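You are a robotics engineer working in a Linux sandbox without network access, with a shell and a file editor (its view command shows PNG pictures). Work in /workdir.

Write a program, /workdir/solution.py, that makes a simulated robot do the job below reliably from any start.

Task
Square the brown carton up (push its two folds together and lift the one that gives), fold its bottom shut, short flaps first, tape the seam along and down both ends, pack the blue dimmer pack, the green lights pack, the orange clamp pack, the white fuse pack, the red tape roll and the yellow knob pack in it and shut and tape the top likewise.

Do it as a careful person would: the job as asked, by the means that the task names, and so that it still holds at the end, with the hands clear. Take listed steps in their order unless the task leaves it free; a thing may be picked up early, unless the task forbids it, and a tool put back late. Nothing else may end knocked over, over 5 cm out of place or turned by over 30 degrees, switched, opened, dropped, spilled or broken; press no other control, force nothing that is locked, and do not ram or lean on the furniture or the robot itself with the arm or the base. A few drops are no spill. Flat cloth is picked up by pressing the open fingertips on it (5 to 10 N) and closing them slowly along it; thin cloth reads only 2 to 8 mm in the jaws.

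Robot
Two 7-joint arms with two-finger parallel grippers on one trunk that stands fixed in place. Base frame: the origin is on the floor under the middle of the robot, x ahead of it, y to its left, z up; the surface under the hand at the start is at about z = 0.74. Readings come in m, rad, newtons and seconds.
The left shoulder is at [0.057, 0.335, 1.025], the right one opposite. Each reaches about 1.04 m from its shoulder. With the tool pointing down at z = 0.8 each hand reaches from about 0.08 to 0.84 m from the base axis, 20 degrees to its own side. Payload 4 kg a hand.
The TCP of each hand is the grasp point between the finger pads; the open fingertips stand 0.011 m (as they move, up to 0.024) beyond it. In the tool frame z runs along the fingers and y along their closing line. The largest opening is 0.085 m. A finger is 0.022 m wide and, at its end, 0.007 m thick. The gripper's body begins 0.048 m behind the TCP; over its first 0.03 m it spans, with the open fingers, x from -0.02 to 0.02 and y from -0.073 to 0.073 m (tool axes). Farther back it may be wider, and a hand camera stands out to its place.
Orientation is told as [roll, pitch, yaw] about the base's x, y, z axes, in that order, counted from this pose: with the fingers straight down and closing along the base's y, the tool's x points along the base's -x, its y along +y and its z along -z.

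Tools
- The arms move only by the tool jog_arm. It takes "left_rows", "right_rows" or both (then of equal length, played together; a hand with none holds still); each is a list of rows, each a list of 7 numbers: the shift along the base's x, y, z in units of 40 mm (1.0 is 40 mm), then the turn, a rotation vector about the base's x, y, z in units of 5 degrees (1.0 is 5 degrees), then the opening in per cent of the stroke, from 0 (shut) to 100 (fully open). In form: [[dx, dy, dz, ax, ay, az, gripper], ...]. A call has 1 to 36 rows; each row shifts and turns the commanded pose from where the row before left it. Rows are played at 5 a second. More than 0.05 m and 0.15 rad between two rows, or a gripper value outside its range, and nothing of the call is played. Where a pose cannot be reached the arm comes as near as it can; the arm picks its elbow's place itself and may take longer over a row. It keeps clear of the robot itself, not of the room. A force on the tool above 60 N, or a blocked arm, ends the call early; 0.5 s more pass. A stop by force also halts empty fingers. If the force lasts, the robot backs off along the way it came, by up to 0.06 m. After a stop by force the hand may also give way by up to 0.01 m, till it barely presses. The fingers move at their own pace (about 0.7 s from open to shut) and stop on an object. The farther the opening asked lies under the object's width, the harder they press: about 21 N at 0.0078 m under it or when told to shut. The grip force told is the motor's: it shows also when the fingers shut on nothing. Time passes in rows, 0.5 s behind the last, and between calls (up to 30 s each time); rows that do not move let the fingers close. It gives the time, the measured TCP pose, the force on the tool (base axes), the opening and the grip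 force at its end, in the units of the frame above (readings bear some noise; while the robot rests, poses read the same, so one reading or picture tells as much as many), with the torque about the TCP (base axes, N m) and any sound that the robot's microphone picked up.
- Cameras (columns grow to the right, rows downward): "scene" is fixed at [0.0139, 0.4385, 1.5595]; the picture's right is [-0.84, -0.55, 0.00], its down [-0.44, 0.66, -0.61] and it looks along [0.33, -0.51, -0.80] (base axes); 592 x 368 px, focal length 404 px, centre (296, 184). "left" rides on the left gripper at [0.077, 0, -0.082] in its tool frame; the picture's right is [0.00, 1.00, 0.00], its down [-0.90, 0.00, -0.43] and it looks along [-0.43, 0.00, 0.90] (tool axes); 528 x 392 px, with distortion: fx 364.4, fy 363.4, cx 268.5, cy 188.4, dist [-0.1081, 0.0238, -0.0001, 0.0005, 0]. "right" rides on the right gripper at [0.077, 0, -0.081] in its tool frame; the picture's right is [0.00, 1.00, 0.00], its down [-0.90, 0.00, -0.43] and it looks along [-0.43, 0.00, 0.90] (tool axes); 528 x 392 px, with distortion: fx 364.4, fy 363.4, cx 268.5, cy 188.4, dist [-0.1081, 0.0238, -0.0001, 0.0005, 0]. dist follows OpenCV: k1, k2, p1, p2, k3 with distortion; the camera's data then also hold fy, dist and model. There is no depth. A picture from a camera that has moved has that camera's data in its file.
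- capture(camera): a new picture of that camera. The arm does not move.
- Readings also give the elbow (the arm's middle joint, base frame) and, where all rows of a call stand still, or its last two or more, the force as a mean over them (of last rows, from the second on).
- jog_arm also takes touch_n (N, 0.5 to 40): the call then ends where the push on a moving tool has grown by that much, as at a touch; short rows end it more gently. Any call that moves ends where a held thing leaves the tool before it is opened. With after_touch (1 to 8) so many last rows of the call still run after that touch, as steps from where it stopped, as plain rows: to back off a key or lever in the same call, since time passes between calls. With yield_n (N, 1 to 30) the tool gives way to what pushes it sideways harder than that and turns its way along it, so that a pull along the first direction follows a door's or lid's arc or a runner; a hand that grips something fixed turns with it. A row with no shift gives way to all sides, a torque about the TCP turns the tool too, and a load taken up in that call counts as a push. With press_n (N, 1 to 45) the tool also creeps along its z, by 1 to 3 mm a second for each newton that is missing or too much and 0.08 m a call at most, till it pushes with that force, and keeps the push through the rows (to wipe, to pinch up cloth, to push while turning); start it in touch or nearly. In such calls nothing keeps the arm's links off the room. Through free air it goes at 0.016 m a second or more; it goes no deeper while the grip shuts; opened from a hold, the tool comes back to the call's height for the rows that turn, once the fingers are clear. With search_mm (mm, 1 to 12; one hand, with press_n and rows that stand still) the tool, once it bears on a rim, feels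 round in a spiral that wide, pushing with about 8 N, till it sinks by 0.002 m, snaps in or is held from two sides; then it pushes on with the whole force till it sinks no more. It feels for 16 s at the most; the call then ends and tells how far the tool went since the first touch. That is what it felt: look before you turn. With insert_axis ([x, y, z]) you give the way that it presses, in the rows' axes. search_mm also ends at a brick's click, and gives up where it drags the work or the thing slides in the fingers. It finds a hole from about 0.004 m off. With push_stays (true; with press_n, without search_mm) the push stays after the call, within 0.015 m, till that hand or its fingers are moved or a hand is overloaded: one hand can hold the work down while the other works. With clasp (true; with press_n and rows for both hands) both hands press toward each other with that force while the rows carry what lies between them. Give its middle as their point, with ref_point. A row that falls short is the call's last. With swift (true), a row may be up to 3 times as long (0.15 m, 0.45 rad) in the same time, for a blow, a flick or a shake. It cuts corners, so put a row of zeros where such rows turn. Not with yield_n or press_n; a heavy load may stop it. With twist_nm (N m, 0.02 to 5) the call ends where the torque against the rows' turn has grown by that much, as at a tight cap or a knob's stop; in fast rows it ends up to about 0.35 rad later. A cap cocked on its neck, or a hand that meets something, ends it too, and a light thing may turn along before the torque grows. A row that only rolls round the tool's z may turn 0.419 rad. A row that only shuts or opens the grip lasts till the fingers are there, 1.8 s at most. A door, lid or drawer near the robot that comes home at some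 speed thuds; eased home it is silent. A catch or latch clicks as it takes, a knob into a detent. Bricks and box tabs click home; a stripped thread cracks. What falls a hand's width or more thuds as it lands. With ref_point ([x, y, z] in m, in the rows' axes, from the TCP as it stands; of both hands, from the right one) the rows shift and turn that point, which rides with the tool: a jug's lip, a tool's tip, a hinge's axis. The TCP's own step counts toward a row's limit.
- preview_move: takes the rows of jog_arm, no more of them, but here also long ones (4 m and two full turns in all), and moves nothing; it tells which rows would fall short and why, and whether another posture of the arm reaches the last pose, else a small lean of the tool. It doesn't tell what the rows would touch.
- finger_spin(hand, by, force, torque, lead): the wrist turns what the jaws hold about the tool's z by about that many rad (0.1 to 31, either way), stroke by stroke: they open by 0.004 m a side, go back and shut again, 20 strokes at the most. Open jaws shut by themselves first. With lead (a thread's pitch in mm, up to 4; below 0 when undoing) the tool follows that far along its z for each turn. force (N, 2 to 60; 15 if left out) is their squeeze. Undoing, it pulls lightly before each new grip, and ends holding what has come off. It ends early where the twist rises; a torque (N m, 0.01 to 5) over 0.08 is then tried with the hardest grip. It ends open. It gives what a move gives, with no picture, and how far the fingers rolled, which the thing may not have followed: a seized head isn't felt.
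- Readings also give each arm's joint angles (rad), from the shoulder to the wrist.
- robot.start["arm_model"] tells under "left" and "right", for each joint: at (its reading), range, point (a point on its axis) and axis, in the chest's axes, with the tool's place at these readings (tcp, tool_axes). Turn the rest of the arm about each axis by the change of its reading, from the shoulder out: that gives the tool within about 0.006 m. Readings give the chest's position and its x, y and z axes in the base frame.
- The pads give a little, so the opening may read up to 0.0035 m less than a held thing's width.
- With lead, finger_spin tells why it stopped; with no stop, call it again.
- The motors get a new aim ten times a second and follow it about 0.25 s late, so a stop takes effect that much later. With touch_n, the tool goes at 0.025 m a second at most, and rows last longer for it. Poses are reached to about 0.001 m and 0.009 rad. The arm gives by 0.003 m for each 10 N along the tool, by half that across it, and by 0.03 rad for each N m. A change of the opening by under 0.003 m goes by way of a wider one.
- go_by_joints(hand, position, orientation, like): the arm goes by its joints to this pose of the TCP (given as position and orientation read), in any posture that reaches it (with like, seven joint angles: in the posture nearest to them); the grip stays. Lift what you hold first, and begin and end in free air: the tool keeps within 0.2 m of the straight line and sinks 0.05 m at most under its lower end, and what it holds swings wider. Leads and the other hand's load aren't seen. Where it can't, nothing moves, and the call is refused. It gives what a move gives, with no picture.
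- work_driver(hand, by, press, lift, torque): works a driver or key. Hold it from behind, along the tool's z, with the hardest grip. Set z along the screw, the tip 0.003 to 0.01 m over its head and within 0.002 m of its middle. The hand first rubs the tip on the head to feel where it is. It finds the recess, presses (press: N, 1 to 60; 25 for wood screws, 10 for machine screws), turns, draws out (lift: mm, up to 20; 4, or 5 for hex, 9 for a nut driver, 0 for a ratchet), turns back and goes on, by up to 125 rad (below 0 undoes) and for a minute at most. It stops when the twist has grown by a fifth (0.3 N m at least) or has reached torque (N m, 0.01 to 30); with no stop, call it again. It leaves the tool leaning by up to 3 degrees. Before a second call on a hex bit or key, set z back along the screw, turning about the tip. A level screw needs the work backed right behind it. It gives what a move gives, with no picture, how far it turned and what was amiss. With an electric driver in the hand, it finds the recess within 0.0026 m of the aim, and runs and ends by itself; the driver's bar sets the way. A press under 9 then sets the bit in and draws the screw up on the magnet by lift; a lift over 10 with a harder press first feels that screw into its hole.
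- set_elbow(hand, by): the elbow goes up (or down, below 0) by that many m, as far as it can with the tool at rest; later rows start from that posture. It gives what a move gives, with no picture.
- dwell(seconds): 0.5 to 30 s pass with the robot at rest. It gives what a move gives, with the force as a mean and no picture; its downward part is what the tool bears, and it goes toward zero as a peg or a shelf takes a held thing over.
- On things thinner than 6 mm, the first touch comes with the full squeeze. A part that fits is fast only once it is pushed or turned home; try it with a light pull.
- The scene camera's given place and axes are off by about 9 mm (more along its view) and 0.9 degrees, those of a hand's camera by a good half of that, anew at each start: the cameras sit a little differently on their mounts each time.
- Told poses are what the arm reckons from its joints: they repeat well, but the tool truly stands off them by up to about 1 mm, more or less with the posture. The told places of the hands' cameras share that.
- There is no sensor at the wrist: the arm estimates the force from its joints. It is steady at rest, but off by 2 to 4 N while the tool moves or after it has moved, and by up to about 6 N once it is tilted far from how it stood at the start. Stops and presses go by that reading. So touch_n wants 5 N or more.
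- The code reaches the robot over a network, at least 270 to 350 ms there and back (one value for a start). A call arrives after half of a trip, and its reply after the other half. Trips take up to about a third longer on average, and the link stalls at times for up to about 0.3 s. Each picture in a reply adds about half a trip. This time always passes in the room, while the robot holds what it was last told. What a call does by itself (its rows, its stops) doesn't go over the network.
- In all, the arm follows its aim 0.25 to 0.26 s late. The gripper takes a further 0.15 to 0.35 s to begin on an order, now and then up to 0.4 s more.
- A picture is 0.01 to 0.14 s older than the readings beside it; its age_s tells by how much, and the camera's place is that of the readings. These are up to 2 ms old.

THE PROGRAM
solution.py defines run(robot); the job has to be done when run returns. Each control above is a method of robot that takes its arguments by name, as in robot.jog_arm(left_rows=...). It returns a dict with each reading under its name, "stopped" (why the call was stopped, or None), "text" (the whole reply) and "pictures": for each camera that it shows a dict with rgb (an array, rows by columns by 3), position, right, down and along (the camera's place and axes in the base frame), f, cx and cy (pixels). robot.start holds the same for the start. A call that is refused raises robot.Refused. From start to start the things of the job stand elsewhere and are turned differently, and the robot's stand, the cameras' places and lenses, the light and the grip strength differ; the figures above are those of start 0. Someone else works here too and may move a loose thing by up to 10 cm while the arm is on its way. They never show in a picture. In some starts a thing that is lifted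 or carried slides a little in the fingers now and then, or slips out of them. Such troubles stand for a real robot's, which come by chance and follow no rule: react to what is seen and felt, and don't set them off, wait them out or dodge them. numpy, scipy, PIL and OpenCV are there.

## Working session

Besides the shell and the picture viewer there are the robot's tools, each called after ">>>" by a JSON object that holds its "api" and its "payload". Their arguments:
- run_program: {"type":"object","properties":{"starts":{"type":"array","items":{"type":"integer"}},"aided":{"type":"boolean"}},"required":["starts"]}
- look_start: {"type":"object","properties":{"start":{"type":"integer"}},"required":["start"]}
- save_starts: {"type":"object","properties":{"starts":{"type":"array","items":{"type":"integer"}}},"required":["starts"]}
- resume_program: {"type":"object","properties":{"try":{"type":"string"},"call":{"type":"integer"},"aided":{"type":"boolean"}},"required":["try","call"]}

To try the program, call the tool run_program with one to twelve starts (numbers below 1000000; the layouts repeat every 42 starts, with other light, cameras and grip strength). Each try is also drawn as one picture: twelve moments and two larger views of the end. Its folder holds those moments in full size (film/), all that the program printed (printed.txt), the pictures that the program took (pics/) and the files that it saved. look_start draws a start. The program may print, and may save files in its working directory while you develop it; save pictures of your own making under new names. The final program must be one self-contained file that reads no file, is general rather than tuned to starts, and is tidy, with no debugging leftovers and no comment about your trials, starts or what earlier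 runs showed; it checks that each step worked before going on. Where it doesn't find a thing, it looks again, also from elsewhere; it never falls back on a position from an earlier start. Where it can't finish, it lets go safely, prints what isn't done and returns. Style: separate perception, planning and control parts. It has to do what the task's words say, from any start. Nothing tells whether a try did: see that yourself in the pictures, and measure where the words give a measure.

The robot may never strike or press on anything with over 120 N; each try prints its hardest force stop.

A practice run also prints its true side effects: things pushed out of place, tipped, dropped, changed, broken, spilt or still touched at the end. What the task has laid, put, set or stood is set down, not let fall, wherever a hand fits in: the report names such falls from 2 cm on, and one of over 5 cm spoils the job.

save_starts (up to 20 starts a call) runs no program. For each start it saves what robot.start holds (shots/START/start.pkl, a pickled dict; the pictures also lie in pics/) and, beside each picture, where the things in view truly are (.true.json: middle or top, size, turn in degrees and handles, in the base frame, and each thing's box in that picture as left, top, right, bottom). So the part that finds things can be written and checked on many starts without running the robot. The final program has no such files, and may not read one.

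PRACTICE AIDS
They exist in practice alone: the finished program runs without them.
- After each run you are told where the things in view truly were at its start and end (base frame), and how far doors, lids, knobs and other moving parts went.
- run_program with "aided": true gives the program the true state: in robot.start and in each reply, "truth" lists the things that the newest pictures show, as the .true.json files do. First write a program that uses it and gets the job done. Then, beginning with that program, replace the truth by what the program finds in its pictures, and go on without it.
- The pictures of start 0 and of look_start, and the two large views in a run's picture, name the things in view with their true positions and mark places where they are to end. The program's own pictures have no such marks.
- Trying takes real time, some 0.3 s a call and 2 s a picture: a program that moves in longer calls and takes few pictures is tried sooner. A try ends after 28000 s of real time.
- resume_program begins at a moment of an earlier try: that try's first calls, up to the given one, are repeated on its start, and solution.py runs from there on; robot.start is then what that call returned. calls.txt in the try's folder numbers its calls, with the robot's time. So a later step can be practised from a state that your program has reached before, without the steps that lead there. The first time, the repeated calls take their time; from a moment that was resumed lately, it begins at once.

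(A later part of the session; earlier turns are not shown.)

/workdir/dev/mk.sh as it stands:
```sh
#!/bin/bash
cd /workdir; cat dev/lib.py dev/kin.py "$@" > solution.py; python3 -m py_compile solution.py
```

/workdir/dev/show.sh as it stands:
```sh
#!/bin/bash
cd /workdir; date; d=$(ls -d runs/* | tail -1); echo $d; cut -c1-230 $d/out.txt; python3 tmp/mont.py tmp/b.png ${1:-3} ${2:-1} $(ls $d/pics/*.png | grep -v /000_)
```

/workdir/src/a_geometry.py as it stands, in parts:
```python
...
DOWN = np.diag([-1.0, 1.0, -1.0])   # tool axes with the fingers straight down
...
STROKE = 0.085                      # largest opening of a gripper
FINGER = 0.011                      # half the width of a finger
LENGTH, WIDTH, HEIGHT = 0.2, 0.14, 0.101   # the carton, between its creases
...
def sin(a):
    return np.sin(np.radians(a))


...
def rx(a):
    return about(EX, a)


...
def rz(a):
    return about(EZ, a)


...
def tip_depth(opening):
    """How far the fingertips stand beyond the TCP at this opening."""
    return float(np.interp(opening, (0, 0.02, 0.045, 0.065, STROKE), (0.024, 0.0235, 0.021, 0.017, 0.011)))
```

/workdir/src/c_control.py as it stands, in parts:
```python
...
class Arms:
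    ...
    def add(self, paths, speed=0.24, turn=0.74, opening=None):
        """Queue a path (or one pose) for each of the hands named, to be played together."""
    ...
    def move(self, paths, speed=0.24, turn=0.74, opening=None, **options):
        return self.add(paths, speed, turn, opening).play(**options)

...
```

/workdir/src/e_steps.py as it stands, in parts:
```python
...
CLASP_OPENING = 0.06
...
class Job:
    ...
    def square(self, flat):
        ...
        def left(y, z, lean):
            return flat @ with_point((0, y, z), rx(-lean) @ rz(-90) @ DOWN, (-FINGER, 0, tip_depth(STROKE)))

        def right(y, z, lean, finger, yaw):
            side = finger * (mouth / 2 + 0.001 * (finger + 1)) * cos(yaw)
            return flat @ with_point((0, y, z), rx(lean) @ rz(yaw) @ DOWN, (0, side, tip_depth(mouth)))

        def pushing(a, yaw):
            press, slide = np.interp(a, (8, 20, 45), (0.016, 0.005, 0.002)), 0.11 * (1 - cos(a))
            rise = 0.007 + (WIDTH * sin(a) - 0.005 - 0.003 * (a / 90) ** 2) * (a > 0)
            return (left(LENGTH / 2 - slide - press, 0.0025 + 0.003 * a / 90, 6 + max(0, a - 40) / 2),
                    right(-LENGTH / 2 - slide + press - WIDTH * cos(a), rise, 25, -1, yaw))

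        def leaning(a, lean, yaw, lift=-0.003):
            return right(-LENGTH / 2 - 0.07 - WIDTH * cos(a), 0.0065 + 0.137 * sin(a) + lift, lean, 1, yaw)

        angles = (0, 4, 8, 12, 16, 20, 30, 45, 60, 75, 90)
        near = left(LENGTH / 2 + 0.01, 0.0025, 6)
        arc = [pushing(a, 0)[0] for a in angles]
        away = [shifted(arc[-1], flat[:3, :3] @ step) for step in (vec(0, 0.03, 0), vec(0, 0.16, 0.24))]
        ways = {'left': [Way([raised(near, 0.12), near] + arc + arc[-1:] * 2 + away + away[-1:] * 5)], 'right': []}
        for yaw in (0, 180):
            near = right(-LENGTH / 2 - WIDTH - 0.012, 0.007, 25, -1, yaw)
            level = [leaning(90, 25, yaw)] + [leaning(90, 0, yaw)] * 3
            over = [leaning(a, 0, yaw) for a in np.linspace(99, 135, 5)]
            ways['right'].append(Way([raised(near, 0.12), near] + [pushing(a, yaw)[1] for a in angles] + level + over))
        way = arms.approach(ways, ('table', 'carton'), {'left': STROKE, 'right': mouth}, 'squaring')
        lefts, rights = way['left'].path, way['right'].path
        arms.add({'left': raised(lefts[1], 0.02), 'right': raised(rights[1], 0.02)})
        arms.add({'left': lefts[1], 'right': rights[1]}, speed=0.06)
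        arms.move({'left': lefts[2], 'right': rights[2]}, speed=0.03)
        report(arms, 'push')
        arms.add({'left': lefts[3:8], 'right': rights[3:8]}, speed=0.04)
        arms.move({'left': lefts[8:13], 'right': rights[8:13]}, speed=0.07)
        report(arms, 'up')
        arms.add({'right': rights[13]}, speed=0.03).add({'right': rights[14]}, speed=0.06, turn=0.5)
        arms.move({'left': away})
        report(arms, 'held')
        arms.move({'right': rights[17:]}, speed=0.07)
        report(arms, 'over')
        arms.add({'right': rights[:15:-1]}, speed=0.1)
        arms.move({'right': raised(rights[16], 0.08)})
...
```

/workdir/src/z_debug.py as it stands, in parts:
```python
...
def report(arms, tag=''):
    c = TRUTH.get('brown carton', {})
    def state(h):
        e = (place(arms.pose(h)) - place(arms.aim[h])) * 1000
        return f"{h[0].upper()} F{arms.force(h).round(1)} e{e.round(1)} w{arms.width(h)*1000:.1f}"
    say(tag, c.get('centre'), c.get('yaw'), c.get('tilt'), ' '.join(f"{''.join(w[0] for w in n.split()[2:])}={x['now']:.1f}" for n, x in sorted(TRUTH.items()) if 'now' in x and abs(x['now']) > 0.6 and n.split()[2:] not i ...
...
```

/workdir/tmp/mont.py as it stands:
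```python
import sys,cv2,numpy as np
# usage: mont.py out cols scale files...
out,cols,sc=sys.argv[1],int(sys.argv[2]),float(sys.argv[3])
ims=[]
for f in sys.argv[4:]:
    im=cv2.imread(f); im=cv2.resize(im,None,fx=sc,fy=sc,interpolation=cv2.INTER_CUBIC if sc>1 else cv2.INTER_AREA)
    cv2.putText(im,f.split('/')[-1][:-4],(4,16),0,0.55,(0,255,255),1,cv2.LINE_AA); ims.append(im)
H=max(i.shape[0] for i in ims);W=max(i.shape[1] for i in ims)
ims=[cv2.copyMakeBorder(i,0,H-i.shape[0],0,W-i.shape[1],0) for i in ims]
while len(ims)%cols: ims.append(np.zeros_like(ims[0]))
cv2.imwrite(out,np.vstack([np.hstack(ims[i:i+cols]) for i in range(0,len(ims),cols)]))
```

```bash
cd /workdir && cat src/z_debug.py dev/x0.py dev/x1.py dev/x2.py mk.sh dry.sh show.sh
```

```text
# ---------------------------------------------------------------- debugging (not in the final program)
import sys, traceback, pickle, time, os
np.set_printoptions(precision=4, suppress=True, linewidth=170)
TRUTH = {}
class Spy:
    def __init__(s, robot):
        s.r = robot; s.n = 0; s.start = dict(robot.start); s.Refused = robot.Refused; s.last = s.start
        if 'arm_model' not in s.start:
            s.start['arm_model'] = pickle.load(open('/workdir/shots/19/start.pkl', 'rb'))['arm_model']
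        s.note(robot.start)
    def note(s, r):
        for t in r.get('truth') or []: TRUTH[t['name']] = dict(t, at=s.n)
    def __getattr__(s, name):
        def f(**k):
            r = getattr(s.r, name)(**k); s.n += 1; s.note(r)
            if 'left_position' in r:
                s.last = r
                with open('log.txt', 'a') as fh: fh.write(repr((s.n, name, k, {a: b for a, b in r.items() if a not in ('text', 'pictures')})) + '\n')
                extra = [l for l in r['text'].split('\n') if not l.startswith(('t:', 'left_', 'right_', 'chest', 'left joints', 'right joints', 'hardest', 'stops so'))]
                if extra or r['stopped']: print(f'  [{s.n}] TEXT', [e[:150] for e in extra] or r['stopped'])
            return r
        return f
SPY = None
def say(*a): print(f"[{SPY.n} {SPY.last['t']:.0f}s]", *a)
def report(arms, tag=''):
    c = TRUTH.get('brown carton', {})
    def state(h):
        e = (place(arms.pose(h)) - place(arms.aim[h])) * 1000
        return f"{h[0].upper()} F{arms.force(h).round(1)} e{e.round(1)} w{arms.width(h)*1000:.1f}"
    say(tag, c.get('centre'), c.get('yaw'), c.get('tilt'), ' '.join(f"{''.join(w[0] for w in n.split()[2:])}={x['now']:.1f}" for n, x in sorted(TRUTH.items()) if 'now' in x and abs(x['now']) > 0.6 and n.split()[2:] not in (['back', 'wall'], ['right', 'wall'])), state('left'), state('right'))
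def save(name, job):
    if type(SPY.r).__name__ == 'Mock': return say('CHECKPOINT', name)
    arms = job.arms; arms.play()
    pickle.dump(dict(n=SPY.n, aim=arms.aim, opening=arms.opening, load=arms.load, room=arms.planner.room.__dict__, truth=TRUTH,
                     job={k: v for k, v in job.__dict__.items() if k not in ('arms', 'room', 'eyes')}), open(f'/workdir/ck/{name}.pkl', 'wb'))
    say('CHECKPOINT', name, SPY.n)
def load(name, job):
    d = pickle.load(open(f'/workdir/ck/{name}.pkl', 'rb')); arms = job.arms
    SPY.n = d['n']; arms.aim, arms.opening, arms.load = d['aim'], d['opening'], d['load']
    arms.planner.room.__dict__.update(d['room']); job.__dict__.update(d['job'])
    for k, v in d['truth'].items(): TRUTH.setdefault(k, v)
def run(robot):
    global SPY
    out = sys.stdout
    if type(robot).__name__ != 'Mock': sys.stdout = open('out.txt', 'w', buffering=1)
    SPY = Spy(robot)
    try: main(SPY)
    except Exception: traceback.print_exc(file=sys.stdout)
    sys.stdout = out
def why(pl, hand, path, load, touches):
    ch = pl.chains[hand]; path, = refine(path)
    span = norm([apply(M, (0, 0, -0.3095)) - ch.shoulder for M in path], axis=1)
    s = f'{hand} span {span.min():.2f}-{span.max():.2f}'
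    q = ch.postures(path[0])
    if not len(q): return s + ' no posture'
    c, miss = ch.track(q, path); cost, b = pl.rate(hand, c, load, touches); cost += BARRED * (miss > LOST); i = cost.argmin(); b = b[i]
    hg = pl.room.gap(b[:, HAND], touches); mg = np.minimum(c[i] - ch.limits[:, 0], ch.limits[:, 1] - c[i])
    return s + ' cost %.1f arm %.3f hand %.3f@%s own %.3f margin %.2f@%s jump %.2f miss %.3f n %d/%d' % (cost[i], pl.room.gap(b[:, 1:ARM.stop]).min(), hg.min(), tuple(map(int, np.unravel_index(hg.argmin(), hg.shape))), ball_gap(b[:, :5], b[:, HAND]).min(), mg.min(), tuple(map(int, np.unravel_index(mg.argmin(), mg.shape))), np.abs(np.diff(c[i], axis=0)).max() if len(path) > 1 else 0, miss[i], (cost < 100).sum(), len(path))
_choose = Planner.choose
def _spy_choose(self, arms, ways, touches):
    t = time.time(); best = _choose(self, arms, ways, touches)
    say('  plan %.1fs' % (time.time() - t), 'cost %.1f' % best[0], [(h[0], '%.1f' % p.cost, [w is p.way for w in ways[h]].index(True), len(p.lead), None if p.joints is None else p.joints.round(1).tolist()) for h, p in best[1] or ()])
    if (best[1] is None and not os.environ.get('NOWHY')) or os.environ.get('WHY'):
        for h in ways:
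            for i, w in enumerate(ways[h][:30]): print('     ', i, why(self, h, w.path, arms.load[h], touches))
    return best
Planner.choose = _spy_choose
def setup(job, dx=0, dy=0):
    r=job.room; r.wall_y=-0.725+dy
    r.put('leaflet', frame((0.70+dx,-0.195+dy,0.84),ry(36)), (0.12,0.46,0.36))
    r.put('gun', frame((0.41+dx,-0.53+dy,0.77)), (0.32,0.14,0.06))
    r.put('goods', frame((0.39+dx,0.14+dy,0.765)), (0.27,0.19,0.052))
def show_truth():
    for n,t in TRUTH.items():
        if 'carton' in n and 'leaflet' not in n or 'tape' in n: print('   ',{k:v for k,v in t.items() if k not in ('box','moves','shut_open','handles')})
def main(robot):
    job=Job(robot); setup(job); arms=job.arms
    arms.picture('left'); arms.picture('right')
    job.square(frame((0.37,-0.125,TABLE_Z)))
    arms.picture('scene'); save('squared',job)
    job.stand_up((0.39,-0.21),85)
    arms.picture('scene'); arms.picture('left'); arms.picture('right'); report(arms); show_truth(); save('stood',job)
    job.fold_pair(EX,LENGTH/2+CARD/2,RIM-CARD,np.linspace(0,135,10),0.05,[(20,15),(35,20)])
    arms.picture('scene'); save('short',job)
    job.turn_to((0.39,-0.2),28)
    arms.picture('scene'); save('turned',job)
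    job.fold_pair(EY,WIDTH/2+CARD/2,RIM,np.linspace(0,90,6),0.042,[(25,25),(40,40)])
    arms.picture('scene'); report(arms); show_truth(); save('long',job)
def main(robot):
    job=Job(robot); setup(job); arms=job.arms
    flat=frame((0.37,-0.125,TABLE_Z)); mouth=0.045; lw=0.06
    def left(y,z,lean): return flat@with_point((0,y,z),rx(-lean)@rz(-90)@DOWN,(-FINGER,0,tip_depth(lw)))
    def right(y,z,lean,yaw=180): return flat@with_point((0,y,z),rx(lean)@rz(yaw)@DOWN,(0,-mouth/2*cos(yaw),tip_depth(mouth)))
    L=lambda d,z: left(0.1-d,z,14+max(d,0)*200)
    Rr=lambda d,z,a=0: right(-0.1-0.14*cos(a)+d,z+0.14*sin(a),25)
    arms.approach({'left':[Way([raised(L(-0.01,0.004),0.1),L(-0.01,0.004),L(0.02,0.004)])],'right':[Way([raised(Rr(-0.01,0.008),0.1),Rr(-0.01,0.008),Rr(0.02,0.008,30)])]},('table','carton'),{'left':lw,'right':mouth})
    arms.picture('scene')
    def rep(t):
        l=apply(arms.pose('left'),(-FINGER,0,tip_depth(lw))); r=apply(arms.pose('right'),(0,mouth/2,tip_depth(mouth)))
        report(arms,t+f' L{l[1:]} R{r[1:]} d{norm(l-r):.4f}')
    for press,dl,dr in ((0.016,0,0),(0.026,-1.5,-1.5),(0.026,1.5,1.5),(0.016,1.5,1.5),(0.016,-1.5,1.5),(0.016,1.5,-1.5),(0.010,0,0),(0.026,-2.5,-2.5)):
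        zl,zr=0.0035+dl/1000,0.0084+dr/1000
        flat=frame((*TRUTH['brown carton']['centre'][:2],TABLE_Z),rz(TRUTH['brown carton']['yaw']+90))
        print('---',press,dl,dr)
        arms.add({'left':L(-0.006,zl),'right':Rr(-0.006,zr)},speed=0.1)
        arms.move({'left':L(press,zl),'right':Rr(press,zr)},speed=0.03); rep('push')
        arms.move({'left':L(press,zl),'right':Rr(press,zr,7)},speed=0.03); rep('lift')
        arms.add({'left':L(press,zl),'right':Rr(press,zr-0.001)},speed=0.04).add({'left':L(0.004,zl),'right':Rr(0.004,zr)},speed=0.05)
        arms.move({'left':L(-0.006,zl),'right':Rr(-0.006,zr)},speed=0.05); rep('free')
#!/bin/bash
cd /workdir; cat src/[a-e]_*.py src/z_debug.py "$@" > solution.py; python3 -m py_compile solution.py
#!/bin/bash
cd /workdir/tmp/w; python3 ../../dev/mock.py "$@" | cut -c1-220 | grep -v "F\[" | grep -v "^{"
#!/bin/bash
cd /workdir; date; d=$(ls -d runs/* | tail -1); echo $d; cut -c1-${W:-200} $d/out.txt; p=$(ls $d/pics/*.png | grep -v /000_); [ -n "$p" ] && python3 tmp/mont.py tmp/b.png ${1:-3} ${2:-1} $p
```

```bash
cd /workdir && python3 - <<'E'
import re
s=open('src/e_steps.py').read()
s=s.replace("rx(-lean) @ rz(-90) @ DOWN, (-FINGER, 0, tip_depth(STROKE)))","rx(-lean) @ rz(-90) @ DOWN, (-FINGER, 0, tip_depth(CLASP_OPENING)))")
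s=s.replace("np.interp(a, (8, 20, 45), (0.016, 0.005, 0.002))","np.interp(a, (8, 20, 45), (0.025, 0.008, 0.002))")
s=s.replace("rise = 0.007 + (WIDTH * sin(a) - 0.005 - 0.003 * (a / 90) ** 2) * (a > 0)","rise = 0.0084 + WIDTH * sin(a) - np.interp(a, (0, 8, 20, 90), (0, 0, 0.006, 0.0094))")
s=s.replace("0.0025 + 0.003 * a / 90, 6 + max(0, a - 40) / 2)","0.0052 + 0.002 * a / 90, 18 + max(0, a - 40) / 4)")
s=s.replace("near = left(LENGTH / 2 + 0.01, 0.0025, 6)","near = left(LENGTH / 2 + 0.007, 0.0052, 14)")
s=s.replace("near = right(-LENGTH / 2 - WIDTH - 0.012, 0.007, 25, -1, yaw)","near = right(-LENGTH / 2 - WIDTH - 0.010, 0.0084, 25, -1, yaw)")
s=s.replace("{'left': STROKE, 'right': mouth}, 'squaring')","{'left': CLASP_OPENING, 'right': mouth}, 'squaring')")
s=s.replace("""        arms.add({'left': lefts[3:8], 'right': rights[3:8]}, speed=0.04)
""","""        arms.move({'left': lefts[3:8], 'right': rights[3:8]}, speed=0.04)
        report(arms, 'opening')
""")
open('src/e_steps.py','w').write(s)
E
./mk.sh dev/x0.py dev/x1.py && ./dry.sh 19
```

```text
===== 19
[2 1s]   plan 0.5s cost 100.0 []
      0 left span 0.39-0.44 cost 101.3 arm 0.114 hand -0.005@(12, 5) own 0.228 margin 0.46@(20, 3) jump 0.17 miss 0.010 n 0/30
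      0 right span 0.34-0.38 cost 0.3 arm 0.110 hand 0.010@(3, 7) own 0.137 margin 0.28@(4, 3) jump 0.22 miss 0.022 n 19/26
      1 right span 0.34-0.38 cost 0.3 arm 0.110 hand 0.010@(3, 6) own 0.170 margin 0.28@(4, 3) jump 0.22 miss 0.022 n 28/26
Traceback (most recent call last):
  File "solution.py", line 732, in run
    try: main(SPY)
         ~~~~^^^^^
  File "solution.py", line 764, in main
    job.square(frame((0.37,-0.125,TABLE_Z)))
    ~~~~~~~~~~^^^^^^^^^^^^^^^^^^^^^^^^^^^^^^
  File "solution.py", line 586, in square
    way = arms.approach(ways, ('table', 'carton'), {'left': CLASP_OPENING, 'right': mouth}, 'squaring')
  File "solution.py", line 498, in approach
    raise Trouble('no arm posture for ' + what)
Trouble: no arm posture for squaring
```

>>> {"api": "run_program", "payload": {"starts": [19], "aided": true}}

```text
start 19: the program ran to its end; ended at 1 s after 2 calls; force stops 0; side effects: none; picture: runs/023_start19/film.png
truly, at the start (base frame, m): brown carton middle [0.37, -0.125, 0.742], turned -90.0 degrees; blue dimmer pack middle [0.49, 0.192, 0.771], turned -88.0 degrees; brown carton inside top [0.325, -0.125, 0.813], turned -90.0 degrees; green lights pack middle [0.49, 0.086, 0.771], turned -92.0 degrees; orange clamp pack middle [0.39, 0.192, 0.766], turned -93.0 degrees; white fuse pack middle [0.39, 0.086, 0.762], turned -86.0 degrees; red tape roll middle [0.292, 0.192, 0.76], turned -90.0 degrees; yellow knob pack middle [0.292, 0.086, 0.765], turned -94.0 degrees; carton leaflet middle [0.66, -0.195, 0.873], turned -90.0 degrees; brown carton back top flap middle [0.456, -0.265, 0.751], turned to 0.0 degrees (shut 90.0, open 0.0); brown carton back wall middle [0.37, -0.265, 0.751], turned to 178.0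 degrees (shut 90.0, open 0.0); brown carton front top flap middle [0.456, -0.125, 0.742], turned to 0.0 degrees (shut 90.0, open 0.0); brown carton left top flap middle [0.452, -0.095, 0.748], turned to 0.0 degrees (shut 90.0, open 0.0); brown carton left wall middle [0.37, -0.095, 0.748], turned to 2.0 degrees (shut 90.0, open 0.0); goods board middle [0.39, 0.14, 0.745], turned -90.0 degrees; brown carton back bottom flap middle [0.284, -0.265, 0.751], turned to 0.0 degrees (shut 90.0, open 0.0)
truly, at the end (base frame, m): brown carton middle [0.37, -0.125, 0.742], turned -90.0 degrees; blue dimmer pack middle [0.49, 0.192, 0.771], turned -88.0 degrees; brown carton inside top [0.325, -0.125, 0.813], turned -90.0 degrees; green lights pack middle [0.49, 0.086, 0.771], turned -92.0 degrees; orange clamp pack middle [0.39, 0.192, 0.766], turned -93.0 degrees; white fuse pack middle [0.39, 0.086, 0.762], turned -86.0 degrees; red tape roll middle [0.292, 0.192, 0.76], turned -90.0 degrees; yellow knob pack middle [0.292, 0.086, 0.765], turned -94.0 degrees; carton leaflet middle [0.66, -0.195, 0.873], turned -90.0 degrees; brown carton back top flap middle [0.456, -0.265, 0.751], turned to 0.0 degrees (shut 90.0, open 0.0); brown carton back wall middle [0.37, -0.265, 0.751], turned to 178.0 degrees (shut 90.0, open 0.0); brown carton front top flap middle [0.456, -0.125, 0.742], turned to 0.0 degrees (shut 90.0, open 0.0); brown carton left top flap middle [0.452, -0.095, 0.748], turned to 0.0 degrees (shut 90.0, open 0.0); brown carton left wall middle [0.37, -0.095, 0.748], turned to 2.0 degrees (shut 90.0, open 0.0); goods board middle [0.39, 0.14, 0.745], turned -90.0 degrees; brown carton back bottom flap middle [0.284, -0.265, 0.751], turned to 0.0 degrees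 (shut 90.0, open 0.0)
truly, parts that move: brown carton back top flap turns from 90 (shut) to 0 (open) degrees: 0 at the start, 0 to 0 on the way, 0 at the end; brown carton back wall turns from 90 (shut) to 0 (open) degrees: 178 at the start, 178 to 178 on the way, 178 at the end; brown carton front top flap turns from 90 (shut) to 0 (open) degrees: 0 at the start, 0 to 0 on the way, 0 at the end; brown carton left top flap turns from 90 (shut) to 0 (open) degrees: 0 at the start, 0 to 0 on the way, 0 at the end; brown carton left wall turns from 90 (shut) to 0 (open) degrees: 2 at the start, 2 to 2 on the way, 2 at the end; brown carton back bottom flap turns from 90 (shut) to 0 (open) degrees: 0 at the start, 0 to 0 on the way, 0 at the end
```

```bash
cd /workdir && W=260 ./show.sh 4 0.8
```

```text
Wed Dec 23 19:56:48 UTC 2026
runs/023_start19
[2 0s]   plan 0.5s cost 100.0 []
      0 left span 0.39-0.44 cost 101.3 arm 0.114 hand -0.005@(12, 5) own 0.228 margin 0.46@(20, 3) jump 0.17 miss 0.010 n 0/30
      0 right span 0.34-0.38 cost 0.3 arm 0.110 hand 0.010@(3, 7) own 0.137 margin 0.28@(4, 3) jump 0.22 miss 0.022 n 19/26
      1 right span 0.34-0.38 cost 0.3 arm 0.110 hand 0.010@(3, 6) own 0.170 margin 0.28@(4, 3) jump 0.22 miss 0.022 n 28/26
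Traceback (most recent call last):
  File "solution.py", line 732, in run
    try: main(SPY)
         ~~~~^^^^^
  File "solution.py", line 764, in main
    job.square(frame((0.37,-0.125,TABLE_Z)))
    ~~~~~~~~~~^^^^^^^^^^^^^^^^^^^^^^^^^^^^^^
  File "solution.py", line 586, in square
    way = arms.approach(ways, ('table', 'carton'), {'left': CLASP_OPENING, 'right': mouth}, 'squaring')
  File "solution.py", line 498, in approach
    raise Trouble('no arm posture for ' + what)
<run_path>.Trouble: no arm posture for squaring
```

```bash
cd /workdir && sed -i 's|18 + max(0, a - 40) / 4)|13 + a / 6)|; s|0.007, 0.0052, 14)|0.007, 0.0052, 13)|' src/e_steps.py && ./mk.sh dev/x0.py dev/x1.py && ./dry.sh 19
```

```text
===== 19
[2 1s]   plan 0.4s cost 100.0 []
      0 left span 0.40-0.44 cost 101.3 arm 0.109 hand -0.005@(12, 5) own 0.220 margin 0.51@(20, 3) jump 0.15 miss 0.012 n 0/30
      0 right span 0.34-0.38 cost 0.3 arm 0.110 hand 0.010@(3, 7) own 0.137 margin 0.28@(4, 3) jump 0.22 miss 0.022 n 19/26
      1 right span 0.34-0.38 cost 0.3 arm 0.110 hand 0.010@(3, 6) own 0.170 margin 0.28@(4, 3) jump 0.22 miss 0.022 n 28/26
Traceback (most recent call last):
  File "solution.py", line 732, in run
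    try: main(SPY)
         ~~~~^^^^^
  File "solution.py", line 764, in main
    job.square(frame((0.37,-0.125,TABLE_Z)))
    ~~~~~~~~~~^^^^^^^^^^^^^^^^^^^^^^^^^^^^^^
  File "solution.py", line 586, in square
    way = arms.approach(ways, ('table', 'carton'), {'left': CLASP_OPENING, 'right': mouth}, 'squaring')
  File "solution.py", line 498, in approach
    raise Trouble('no arm posture for ' + what)
Trouble: no arm posture for squaring
```

```bash
cd /workdir && sed -i 's|13 + a / 6)|13 + max(0, a - 50) / 3)|' src/e_steps.py && ./mk.sh dev/x0.py dev/x1.py && ./dry.sh 19
```

```text
===== 19
[2 1s]   plan 0.3s cost 1.8 [('l', '1.1', 0, 4, None), ('r', '0.6', 1, 4, None)]
[10 29s] CHECKPOINT squared
[10 29s]   plan 1.8s cost 7.1 [('l', '1.8', 1, 0, [-0.1, 0.8, -1.1, 2.3, -0.5, -0.4, -1.5]), ('r', '5.3', 1, 1, [-1.4, 0.4, -0.8, 1.9, -0.6, 1.3, -0.5])]
    {'name': 'brown carton', 'centre': [0.37, -0.125, 0.742], 'size': [0.2, 0.101, 0.004], 'yaw': -90.0, 'tilt': 0, 'foot_top_z': [0.74, 0.743], 'at': 0}
    {'name': 'brown carton inside', 'top': [0.325, -0.125, 0.813], 'size': [0.188, 0.128], 'yaw': -90.0, 'at': 0}
    {'name': 'red tape roll', 'centre': [0.292, 0.192, 0.76], 'size': [0.054, 0.054, 0.019], 'yaw': -90.0, 'tilt': 0, 'foot_top_z': [0.751, 0.77], 'at': 0}
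    {'name': 'brown carton back top flap', 'centre': [0.456, -0.265, 0.751], 'axis': [0.0, 1.0, 0.0], 'pivot': [0.421, -0.265, 0.751], 'now': 0.0, 'at': 0}
    {'name': 'brown carton back wall', 'centre': [0.37, -0.265, 0.751], 'axis': [-1.0, 0.0, 0.0], 'pivot': [0.37, -0.365, 0.749], 'now': 178.0, 'at': 0}
    {'name': 'brown carton front top flap', 'centre': [0.456, -0.125, 0.742], 'axis': [0.0, -1.0, 0.0], 'pivot': [0.421, -0.125, 0.742], 'now': 0.0, 'at': 0}
    {'name': 'brown carton left top flap', 'centre': [0.452, -0.095, 0.748], 'axis': [0.0, 1.0, -0.03], 'pivot': [0.417, -0.095, 0.748], 'now': 0.0, 'at': 0}
    {'name': 'brown carton left wall', 'centre': [0.37, -0.095, 0.748], 'axis': [-1.0, 0.0, 0.0], 'pivot': [0.37, -0.165, 0.749], 'now': 2.0, 'at': 0}
    {'name': 'brown carton back bottom flap', 'centre': [0.284, -0.265, 0.751], 'axis': [0.0, -1.0, 0.0], 'pivot': [0.319, -0.265, 0.751], 'now': 0.0, 'at': 0}
[21 57s] CHECKPOINT stood
[21 57s]   plan 0.1s cost 1.7 [('l', '0.1', 1, 1, None), ('r', '1.6', 1, 1, None)]
[29 69s] CHECKPOINT short
[29 69s]   plan 0.4s cost 0.6 [('r', '0.6', 1, 1, None)]
[37 82s] CHECKPOINT turned
[37 82s]   plan 0.1s cost 0.7 [('l', '0.5', 1, 1, None), ('r', '0.2', 0, 4, None)]
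    {'name': 'brown carton', 'centre': [0.37, -0.125, 0.742], 'size': [0.2, 0.101, 0.004], 'yaw': -90.0, 'tilt': 0, 'foot_top_z': [0.74, 0.743], 'at': 0}
    {'name': 'brown carton inside', 'top': [0.325, -0.125, 0.813], 'size': [0.188, 0.128], 'yaw': -90.0, 'at': 0}
    {'name': 'red tape roll', 'centre': [0.292, 0.192, 0.76], 'size': [0.054, 0.054, 0.019], 'yaw': -90.0, 'tilt': 0, 'foot_top_z': [0.751, 0.77], 'at': 0}
    {'name': 'brown carton back top flap', 'centre': [0.456, -0.265, 0.751], 'axis': [0.0, 1.0, 0.0], 'pivot': [0.421, -0.265, 0.751], 'now': 0.0, 'at': 0}
    {'name': 'brown carton back wall', 'centre': [0.37, -0.265, 0.751], 'axis': [-1.0, 0.0, 0.0], 'pivot': [0.37, -0.365, 0.749], 'now': 178.0, 'at': 0}
    {'name': 'brown carton front top flap', 'centre': [0.456, -0.125, 0.742], 'axis': [0.0, -1.0, 0.0], 'pivot': [0.421, -0.125, 0.742], 'now': 0.0, 'at': 0}
    {'name': 'brown carton left top flap', 'centre': [0.452, -0.095, 0.748], 'axis': [0.0, 1.0, -0.03], 'pivot': [0.417, -0.095, 0.748], 'now': 0.0, 'at': 0}
    {'name': 'brown carton left wall', 'centre': [0.37, -0.095, 0.748], 'axis': [-1.0, 0.0, 0.0], 'pivot': [0.37, -0.165, 0.749], 'now': 2.0, 'at': 0}
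    {'name': 'brown carton back bottom flap', 'centre': [0.284, -0.265, 0.751], 'axis': [0.0, -1.0, 0.0], 'pivot': [0.319, -0.265, 0.751], 'now': 0.0, 'at': 0}
[43 93s] CHECKPOINT long
```

>>> {"api": "run_program", "payload": {"starts": [19], "aided": true}}

```text
start 19: the program ran to its end; ended at 95 s after 43 calls; force stops 0; side effects: carton back bottom is still touched; carton front bottom is still touched; picture: runs/024_start19/film.png
truly, at the start (base frame, m): brown carton middle [0.37, -0.125, 0.742], turned -90.0 degrees; blue dimmer pack middle [0.49, 0.192, 0.771], turned -88.0 degrees; brown carton inside top [0.325, -0.125, 0.813], turned -90.0 degrees; green lights pack middle [0.49, 0.086, 0.771], turned -92.0 degrees; orange clamp pack middle [0.39, 0.192, 0.766], turned -93.0 degrees; white fuse pack middle [0.39, 0.086, 0.762], turned -86.0 degrees; red tape roll middle [0.292, 0.192, 0.76], turned -90.0 degrees; yellow knob pack middle [0.292, 0.086, 0.765], turned -94.0 degrees; carton leaflet middle [0.66, -0.195, 0.873], turned -90.0 degrees; brown carton back top flap middle [0.456, -0.265, 0.751], turned to 0.0 degrees (shut 90.0, open 0.0); brown carton back wall middle [0.37, -0.265, 0.751], turned to 178.0 degrees (shut 90.0, open 0.0); brown carton front top flap middle [0.456, -0.125, 0.742], turned to 0.0 degrees (shut 90.0, open 0.0); brown carton left top flap middle [0.452, -0.095, 0.748], turned to 0.0 degrees (shut 90.0, open 0.0); brown carton left wall middle [0.37, -0.095, 0.748], turned to 2.0 degrees (shut 90.0, open 0.0); goods board middle [0.39, 0.14, 0.745], turned -90.0 degrees; brown carton back bottom flap middle [0.284, -0.265, 0.751], turned to 0.0 degrees (shut 90.0, open 0.0)
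truly, at the end (base frame, m): brown carton middle [0.365, -0.153, 0.861], turned -153.0 degrees; brown carton inside top [0.398, -0.217, 0.906], turned -153.0 degrees; orange clamp pack middle [0.39, 0.192, 0.766], turned -93.0 degrees; white fuse pack middle [0.39, 0.086, 0.762], turned -86.0 degrees; red tape roll middle [0.292, 0.192, 0.76], turned -90.0 degrees; yellow knob pack middle [0.292, 0.086, 0.765], turned -94.0 degrees; brown carton back bottom flap middle [0.428, -0.277, 0.947], turned to 7.8 degrees (shut 90.0, open 0.0); brown carton front bottom flap middle [0.368, -0.157, 0.947], turned to 7.7 degrees (shut 90.0, open 0.0); brown carton back wall middle [0.43, -0.281, 0.861], turned to 90.3 degrees (shut 90.0, open 0.0); brown carton left bottom flap middle [0.459, -0.186, 0.92], turned to 70.1 degrees (shut 90.0, open 0.0); brown carton right bottom flap middle [0.337, -0.248, 0.92], turned to 70.3 degrees (shut 90.0, open 0.0); brown carton right wall middle [0.307, -0.263, 0.861], turned to 89.7 degrees (shut 90.0, open 0.0); brown carton left wall middle [0.489, -0.171, 0.861], turned to 89.7 degrees (shut 90.0, open 0.0); brown carton front top flap middle [0.365, -0.153, 0.775], turned to -0.1 degrees (shut 90.0, open 0.0); brown carton back top flap middle [0.43, -0.281, 0.775], turned to 0.3 degrees (shut 90.0, open 0.0); brown carton right top flap middle [0.307, -0.263, 0.779], turned to -0.0 degrees (shut 90.0, open 0.0)
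truly, parts that move: brown carton back top flap turns from 90 (shut) to 0 (open) degrees: 0 at the start, 0 to 0.7 on the way, 0.3 at the end; brown carton back wall turns from 90 (shut) to 0 (open) degrees: 178 at the start, 45 to 178 on the way, 90.3 at the end; brown carton front top flap turns from 90 (shut) to 0 (open) degrees: 0 at the start, -0.8 to 0.1 on the way, -0.1 at the end; brown carton left top flap turns from 90 (shut) to 0 (open) degrees: 0 at the start, 0 to 0 on the way, -0 at the end; brown carton left wall turns from 90 (shut) to 0 (open) degrees: 2 at the start, 2 to 135 on the way, 89.7 at the end; brown carton back bottom flap turns from 90 (shut) to 0 (open) degrees: 0 at the start, -4.6 to 8.5 on the way, 7.8 at the end; brown carton left bottom flap turns from 90 (shut) to 0 (open) degrees: 0 at the start, 0 to 131.7 on the way, 70.1 at the end; brown carton front bottom flap turns from 90 (shut) to 0 (open) degrees: 0 at the start, -0.4 to 8.6 on the way, 7.7 at the end
```

```bash
cd /workdir && W=260 ./show.sh 4 0.8
```

```text
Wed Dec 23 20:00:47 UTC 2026
runs/024_start19
[2 0s]   plan 0.3s cost 1.8 [('l', '1.1', 0, 4, None), ('r', '0.6', 1, 4, None)]
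[4 13s] push [0.372, -0.126, 0.742] -89.0 0 lw=2.8 L F[ 0.7 35.4 10.7] e[ 1.5 22.7 -0.4] w61.9 R F[ -2.8 -33.3  -1.1] e[  5.6 -19.9   1.3] w51.1
[5 16s] opening [0.371, -0.131, 0.742] -90.0 0 lw=19.9 L F[ 1.6 12.3  2.8] e[ 0.4  8.4 -0.2] w60.5 R F[ -0.2 -10.2   0.8] e[ 1.  -5.1  0.5] w47.3
  [6] TEXT ['stopped in row 5 (left hand): the held thing left the tool; the commanded pose is now the measured one']
[7 20s] up [0.37, -0.237, 0.746] -90.0 2 lw=95.5 L F[0.6 6.  6. ] e[0.9 2.5 3.2] w60.5 R F[-2.2 -2.   5.3] e[-0.3 -0.   1.8] w46.8
[8 24s] held [0.37, -0.237, 0.742] -90.0 0 lw=88.4 L F[ 0.8 -0.6 -1. ] e[-0.6 -0.7 -0.3] w59.5 R F[-2.3 -0.8  7.2] e[-0.4  0.7  3.6] w46.3
  [9] TEXT ['stopped in row 9 (right hand): the held thing left the tool; the commanded pose is now the measured one']
[10 28s] over [0.371, -0.245, 0.742] -90.0 0 lw=135.0 L F[ 1.7 -0.7 -2.1] e[-0.6 -0.7 -0.3] w59.5 R F[-2.4 -5.9 16.6] e[ 0.8 -1.9  5.4] w45.6
  [11] TEXT ['stopped in row 4 (right hand): the held thing left the tool; the commanded pose is now the measured one']
[12 33s] free [0.37, -0.255, 0.742] -90.0 0 lw=84.5 L F[ 2.1 -1.4 -1.5] e[-0.4 -0.7 -0.5] w59.5 R F[-0.5 -0.7 -1.3] e[ 0.6 -0.7 -0.4] w44.9
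[13 33s] CHECKPOINT squared 13
[13 33s]   plan 1.6s cost 7.1 [('l', '1.8', 1, 0, [-0.1, 0.8, -1.1, 2.3, -0.5, -0.4, -1.5]), ('r', '5.3', 1, 1, [-1.4, 0.4, -0.8, 1.9, -0.6, 1.3, -0.5])]
[19 51s] clasped [0.368, -0.23, 0.742] -88.0 0 lw=84.7 L F[-0.1 10.9  1. ] e[ 0.1  5.1 -0.6] w60.5 R F[ -0.7 -10.9  -1. ] e[ 1.  -7.3 -0.4] w60.7
[20 57s] set down [0.32, -0.201, 0.862] -95.0 90 btf=0.7 lw=87.5 L F[ 1.8 13.1 -1.8] e[ 2.1  5.8 -1.9] w60.5 R F[ -1.7 -15.7   3.5] e[ 0.1 -5.9  0.8] w61.2
  [21] TEXT ['stopped in row 3 (right hand): the held thing left the tool; the commanded pose is now the measured one']
[22 60s] let go [0.319, -0.201, 0.861] -95.0 90 lw=87.0 L F[ 0.2  0.6 -3.3] e[-0.8  0.2  0.5] w59.5 R F[-0.8 -1.6  0.1] e[-0.4 -0.   0.1] w60.0
[25 60s]  [0.319, -0.201, 0.861] -95.0 90 lw=87.0 L F[ 0.2  0.6 -3.3] e[-0.8  0.2  0.5] w59.5 R F[-0.8 -1.6  0.1] e[-0.4 -0.   0.1] w60.0
    {'name': 'brown carton', 'centre': [0.319, -0.201, 0.861], 'size': [0.2, 0.101, 0.004], 'yaw': -95.0, 'tilt': 90, 'foot_top_z': [0.811, 0.912], 'at': 25}
    {'name': 'brown carton inside', 'top': [0.39, -0.207, 0.906], 'size': [0.188, 0.128], 'yaw': -95.0, 'at': 25}
    {'name': 'red tape roll', 'centre': [0.292, 0.192, 0.76], 'size': [0.054, 0.054, 0.019], 'yaw': -90.0, 'tilt': 0, 'foot_top_z': [0.751, 0.77], 'at': 25}
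    {'name': 'brown carton back top flap', 'centre': [0.461, -0.219, 0.775], 'axis': [0.08, 1.0, 0.0], 'pivot': [0.461, -0.219, 0.811], 'now': 0.6, 'at': 21}
    {'name': 'brown carton back wall', 'centre': [0.461, -0.219, 0.861], 'axis': [0.0, 0.0, 1.0], 'pivot': [0.451, -0.319, 0.861], 'now': 93.0, 'at': 25}
    {'name': 'brown carton front top flap', 'centre': [0.455, -0.227, 0.742], 'axis': [0.03, -1.0, 0.0], 'pivot': [0.419, -0.228, 0.742], 'now': 0.1, 'at': 19}
    {'name': 'brown carton left top flap', 'centre': [0.398, -0.109, 0.779], 'axis': [-0.99, 0.13, 0.0], 'pivot': [0.398, -0.109, 0.815], 'now': -0.0, 'at': 25}
    {'name': 'brown carton left wall', 'centre': [0.398, -0.109, 0.861], 'axis': [0.0, 0.0, 1.0], 'pivot': [0.468, -0.12, 0.861], 'now': 87.0, 'at': 25}
    {'name': 'brown carton back bottom flap', 'centre': [0.461, -0.219, 0.948], 'axis': [-0.08, -1.0, 0.0], 'pivot': [0.461, -0.219, 0.912], 'now': 0.0, 'at': 25}
    {'name': 'brown carton left bottom flap', 'centre': [0.398, -0.109, 0.944], 'axis': [0.99, -0.13, 0.0], 'pivot': [0.398, -0.109, 0.908], 'now': -0.0, 'at': 25}
    {'name': 'brown carton front bottom flap', 'centre': [0.319, -0.201, 0.948], 'axis': [0.08, 1.0, 0.0], 'pivot': [0.319, -0.201, 0.912], 'now': 0.2, 'at': 25}
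    {'name': 'brown carton right wall', 'centre': [0.382, -0.312, 0.861], 'axis': [0.0, 0.0, 1.0], 'pivot': [0.313, -0.301, 0.861], 'now': 87.0, 'at': 25}
    {'name': 'brown carton right bottom flap', 'centre': [0.382, -0.312, 0.944], 'axis': [-0.99, 0.13, 0.0], 'pivot': [0.382, -0.312, 0.908], 'now': -0.0, 'at': 25}
    {'name': 'brown carton right top flap', 'centre': [0.382, -0.312, 0.779], 'axis': [0.99, -0.13, 0.0], 'pivot': [0.382, -0.312, 0.815], 'now': -0.0, 'at': 23}
[25 60s] CHECKPOINT stood 25
[25 60s]   plan 0.1s cost 1.8 [('l', '0.1', 1, 1, None), ('r', '1.7', 1, 1, None)]
[26 66s] fold [0.319, -0.2, 0.863] -95.0 90 lbf=13.4 lw=87.0 rbf=13.5 L F[ 2.1  2.9 -1.5] e[ 0.9  2.4 -1.2] w0.0 R F[-2.5 -2.7 -0.3] e[-0.7 -1.4 -0.3] w0.0
[27 68s] fold [0.32, -0.2, 0.861] -95.0 90 lbf=43.5 lw=87.1 rbf=44.1 L F[-0.1  3.5  2.9] e[0.2 1.6 0.5] w0.0 R F[-3.4 -3.6  1.1] e[ 0.  -1.3  0.9] w0.0
[28 69s] fold [0.32, -0.2, 0.861] -95.0 90 lbf=72.2 lw=87.1 rbf=73.6 L F[1.3 2.1 3.6] e[0.1 0.7 2. ] w0.0 R F[-0.5 -2.7  2.1] e[ 0.7 -0.5  1.3] w0.0
[29 70s] fold [0.32, -0.2, 0.861] -95.0 90 lbf=102.1 lw=87.3 rbf=102.7 L F[ 1.4 -0.5  3.1] e[-0.1 -0.4  2.3] w0.0 R F[-2.3  1.2  3.5] e[0.4 0.4 2. ] w0.0
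[30 72s] fold [0.319, -0.2, 0.861] -95.0 90 lbf=131.7 lw=87.3 rbf=133.1 L F[ 0.2 -2.1  3.1] e[-0.4 -1.7  2.4] w0.0 R F[-0.5  1.3  0.9] e[-0.2  1.9  1. ] w0.0
[32 74s] folded [0.319, -0.201, 0.861] -95.0 90 lbf=69.8 lw=87.4 rbf=70.3 L F[ 2.6 -2.2 -0.4] e[-1.3  0.6  0.4] w0.0 R F[-1.7  2.9  1.2] e[-0.4 -0.   0.9] w0.0
[33 74s] CHECKPOINT short 33
[33 74s]   plan 0.4s cost 0.6 [('r', '0.6', 1, 1, None)]
[35 79s] pinched [0.319, -0.2, 0.861] -95.0 90 lbf=69.7 lw=87.1 rbf=70.3 L F[ 2.  -1.7 -1.4] e[-1.2  0.2 -0.4] w0.0 R F[-2.   0.7 -0.8] e[ 0.1  0.2 -0.2] w3.6
[37 80s] lifted [0.321, -0.201, 0.886] -95.0 88 bbf=-2.0 lbf=69.7 lw=87.0 rbf=70.3 L F[ 1.7 -2.2 -1.3] e[-1.2  0.2 -0.4] w0.0 R F[-0.6  0.1 -2.9] e[-0.2 -0.3  0.6] w3.6
[38 84s] turned [0.354, -0.144, 0.88] -152.0 85 bbf=-4.6 lbf=69.6 lw=90.4 rbf=70.2 L F[ 1.1 -1.2 -0.6] e[-1.5  0.3 -0.6] w0.0 R F[-1.6  0.6 -2.1] e[-0.1 -0.6  0.1] w3.6
[39 86s] down [0.359, -0.135, 0.861] -152.0 90 lbf=69.6 lw=87.1 rbf=70.2 L F[ 0.7 -1.4 -1.7] e[-1.2  0.2 -0.5] w0.0 R F[-0.6 -1.  -1.8] e[-0.2 -0.1 -0.2] w3.6
[40 88s] free [0.358, -0.135, 0.861] -152.0 90 lbf=69.6 lw=87.1 rbf=70.2 L F[ 1.2 -0.9 -1.9] e[-1.3  0.2 -0.4] w0.0 R F[ 0.9 -0.8 -0.5] e[-1.  -0.3  0. ] w40.1
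[41 88s] CHECKPOINT turned 41
[41 88s]   plan 0.1s cost 0.7 [('l', '0.5', 1, 1, None), ('r', '0.2', 0, 4, None)]
[42 93s] fold [0.359, -0.138, 0.861] -154.0 89 bbf=8.5 fbf=8.6 ftf=-0.8 lbf=69.9 lw=89.9 rbf=70.3 L F[-5.1 12.   3.1] e[-4.4  5.5 -1.2] w0.0 R F[  4.7 -14.4   0.7] e[ 3.8 -8.4  0.6] w0.0
  [43] TEXT ['stopped in row 4 (right hand): the arm was blocked; the commanded pose is now the measured one']
Traceback (most recent call last):
  File "solution.py", line 732, in run
    try: main(SPY)
         ~~~~^^^^^
  File "solution.py", line 772, in main
    job.fold_pair(EY,WIDTH/2+CARD/2,RIM,np.linspace(0,90,6),0.042,[(25,25),(40,40)])
    ~~~~~~~~~~~~~^^^^^^^^^^^^^^^^^^^^^^^^^^^^^^^^^^^^^^^^^^^^^^^^^^^^^^^^^^^^^^^^^^^
  File "solution.py", line 679, in fold_pair
    arms.move({h: path[h][i:min(i + 2, len(path[h]) - 1)] for h in HANDS}, speed=0.06)
    ~~~~~~~~~^^^^^^^^^^^^^^^^^^^^^^^^^^^^^^^^^^^^^^^^^^^^^^^^^^^^^^^^^^^^^^^^^^^^^^^^^
  File "solution.py", line 468, in move
    return self.add(paths, speed, turn, opening).play(**options)
           ~~~~~~~~~~~~~~~~~~~~~~~~~~~~~~~~~~~~~~~~~~^^^^^^^^^^^
  File "solution.py", line 459, in play
    raise Trouble('an arm was stopped: ' + stop)
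<run_path>.Trouble: an arm was stopped: stopped in row 4 (right hand): the arm was blocked; the commanded pose is now the measured one
```

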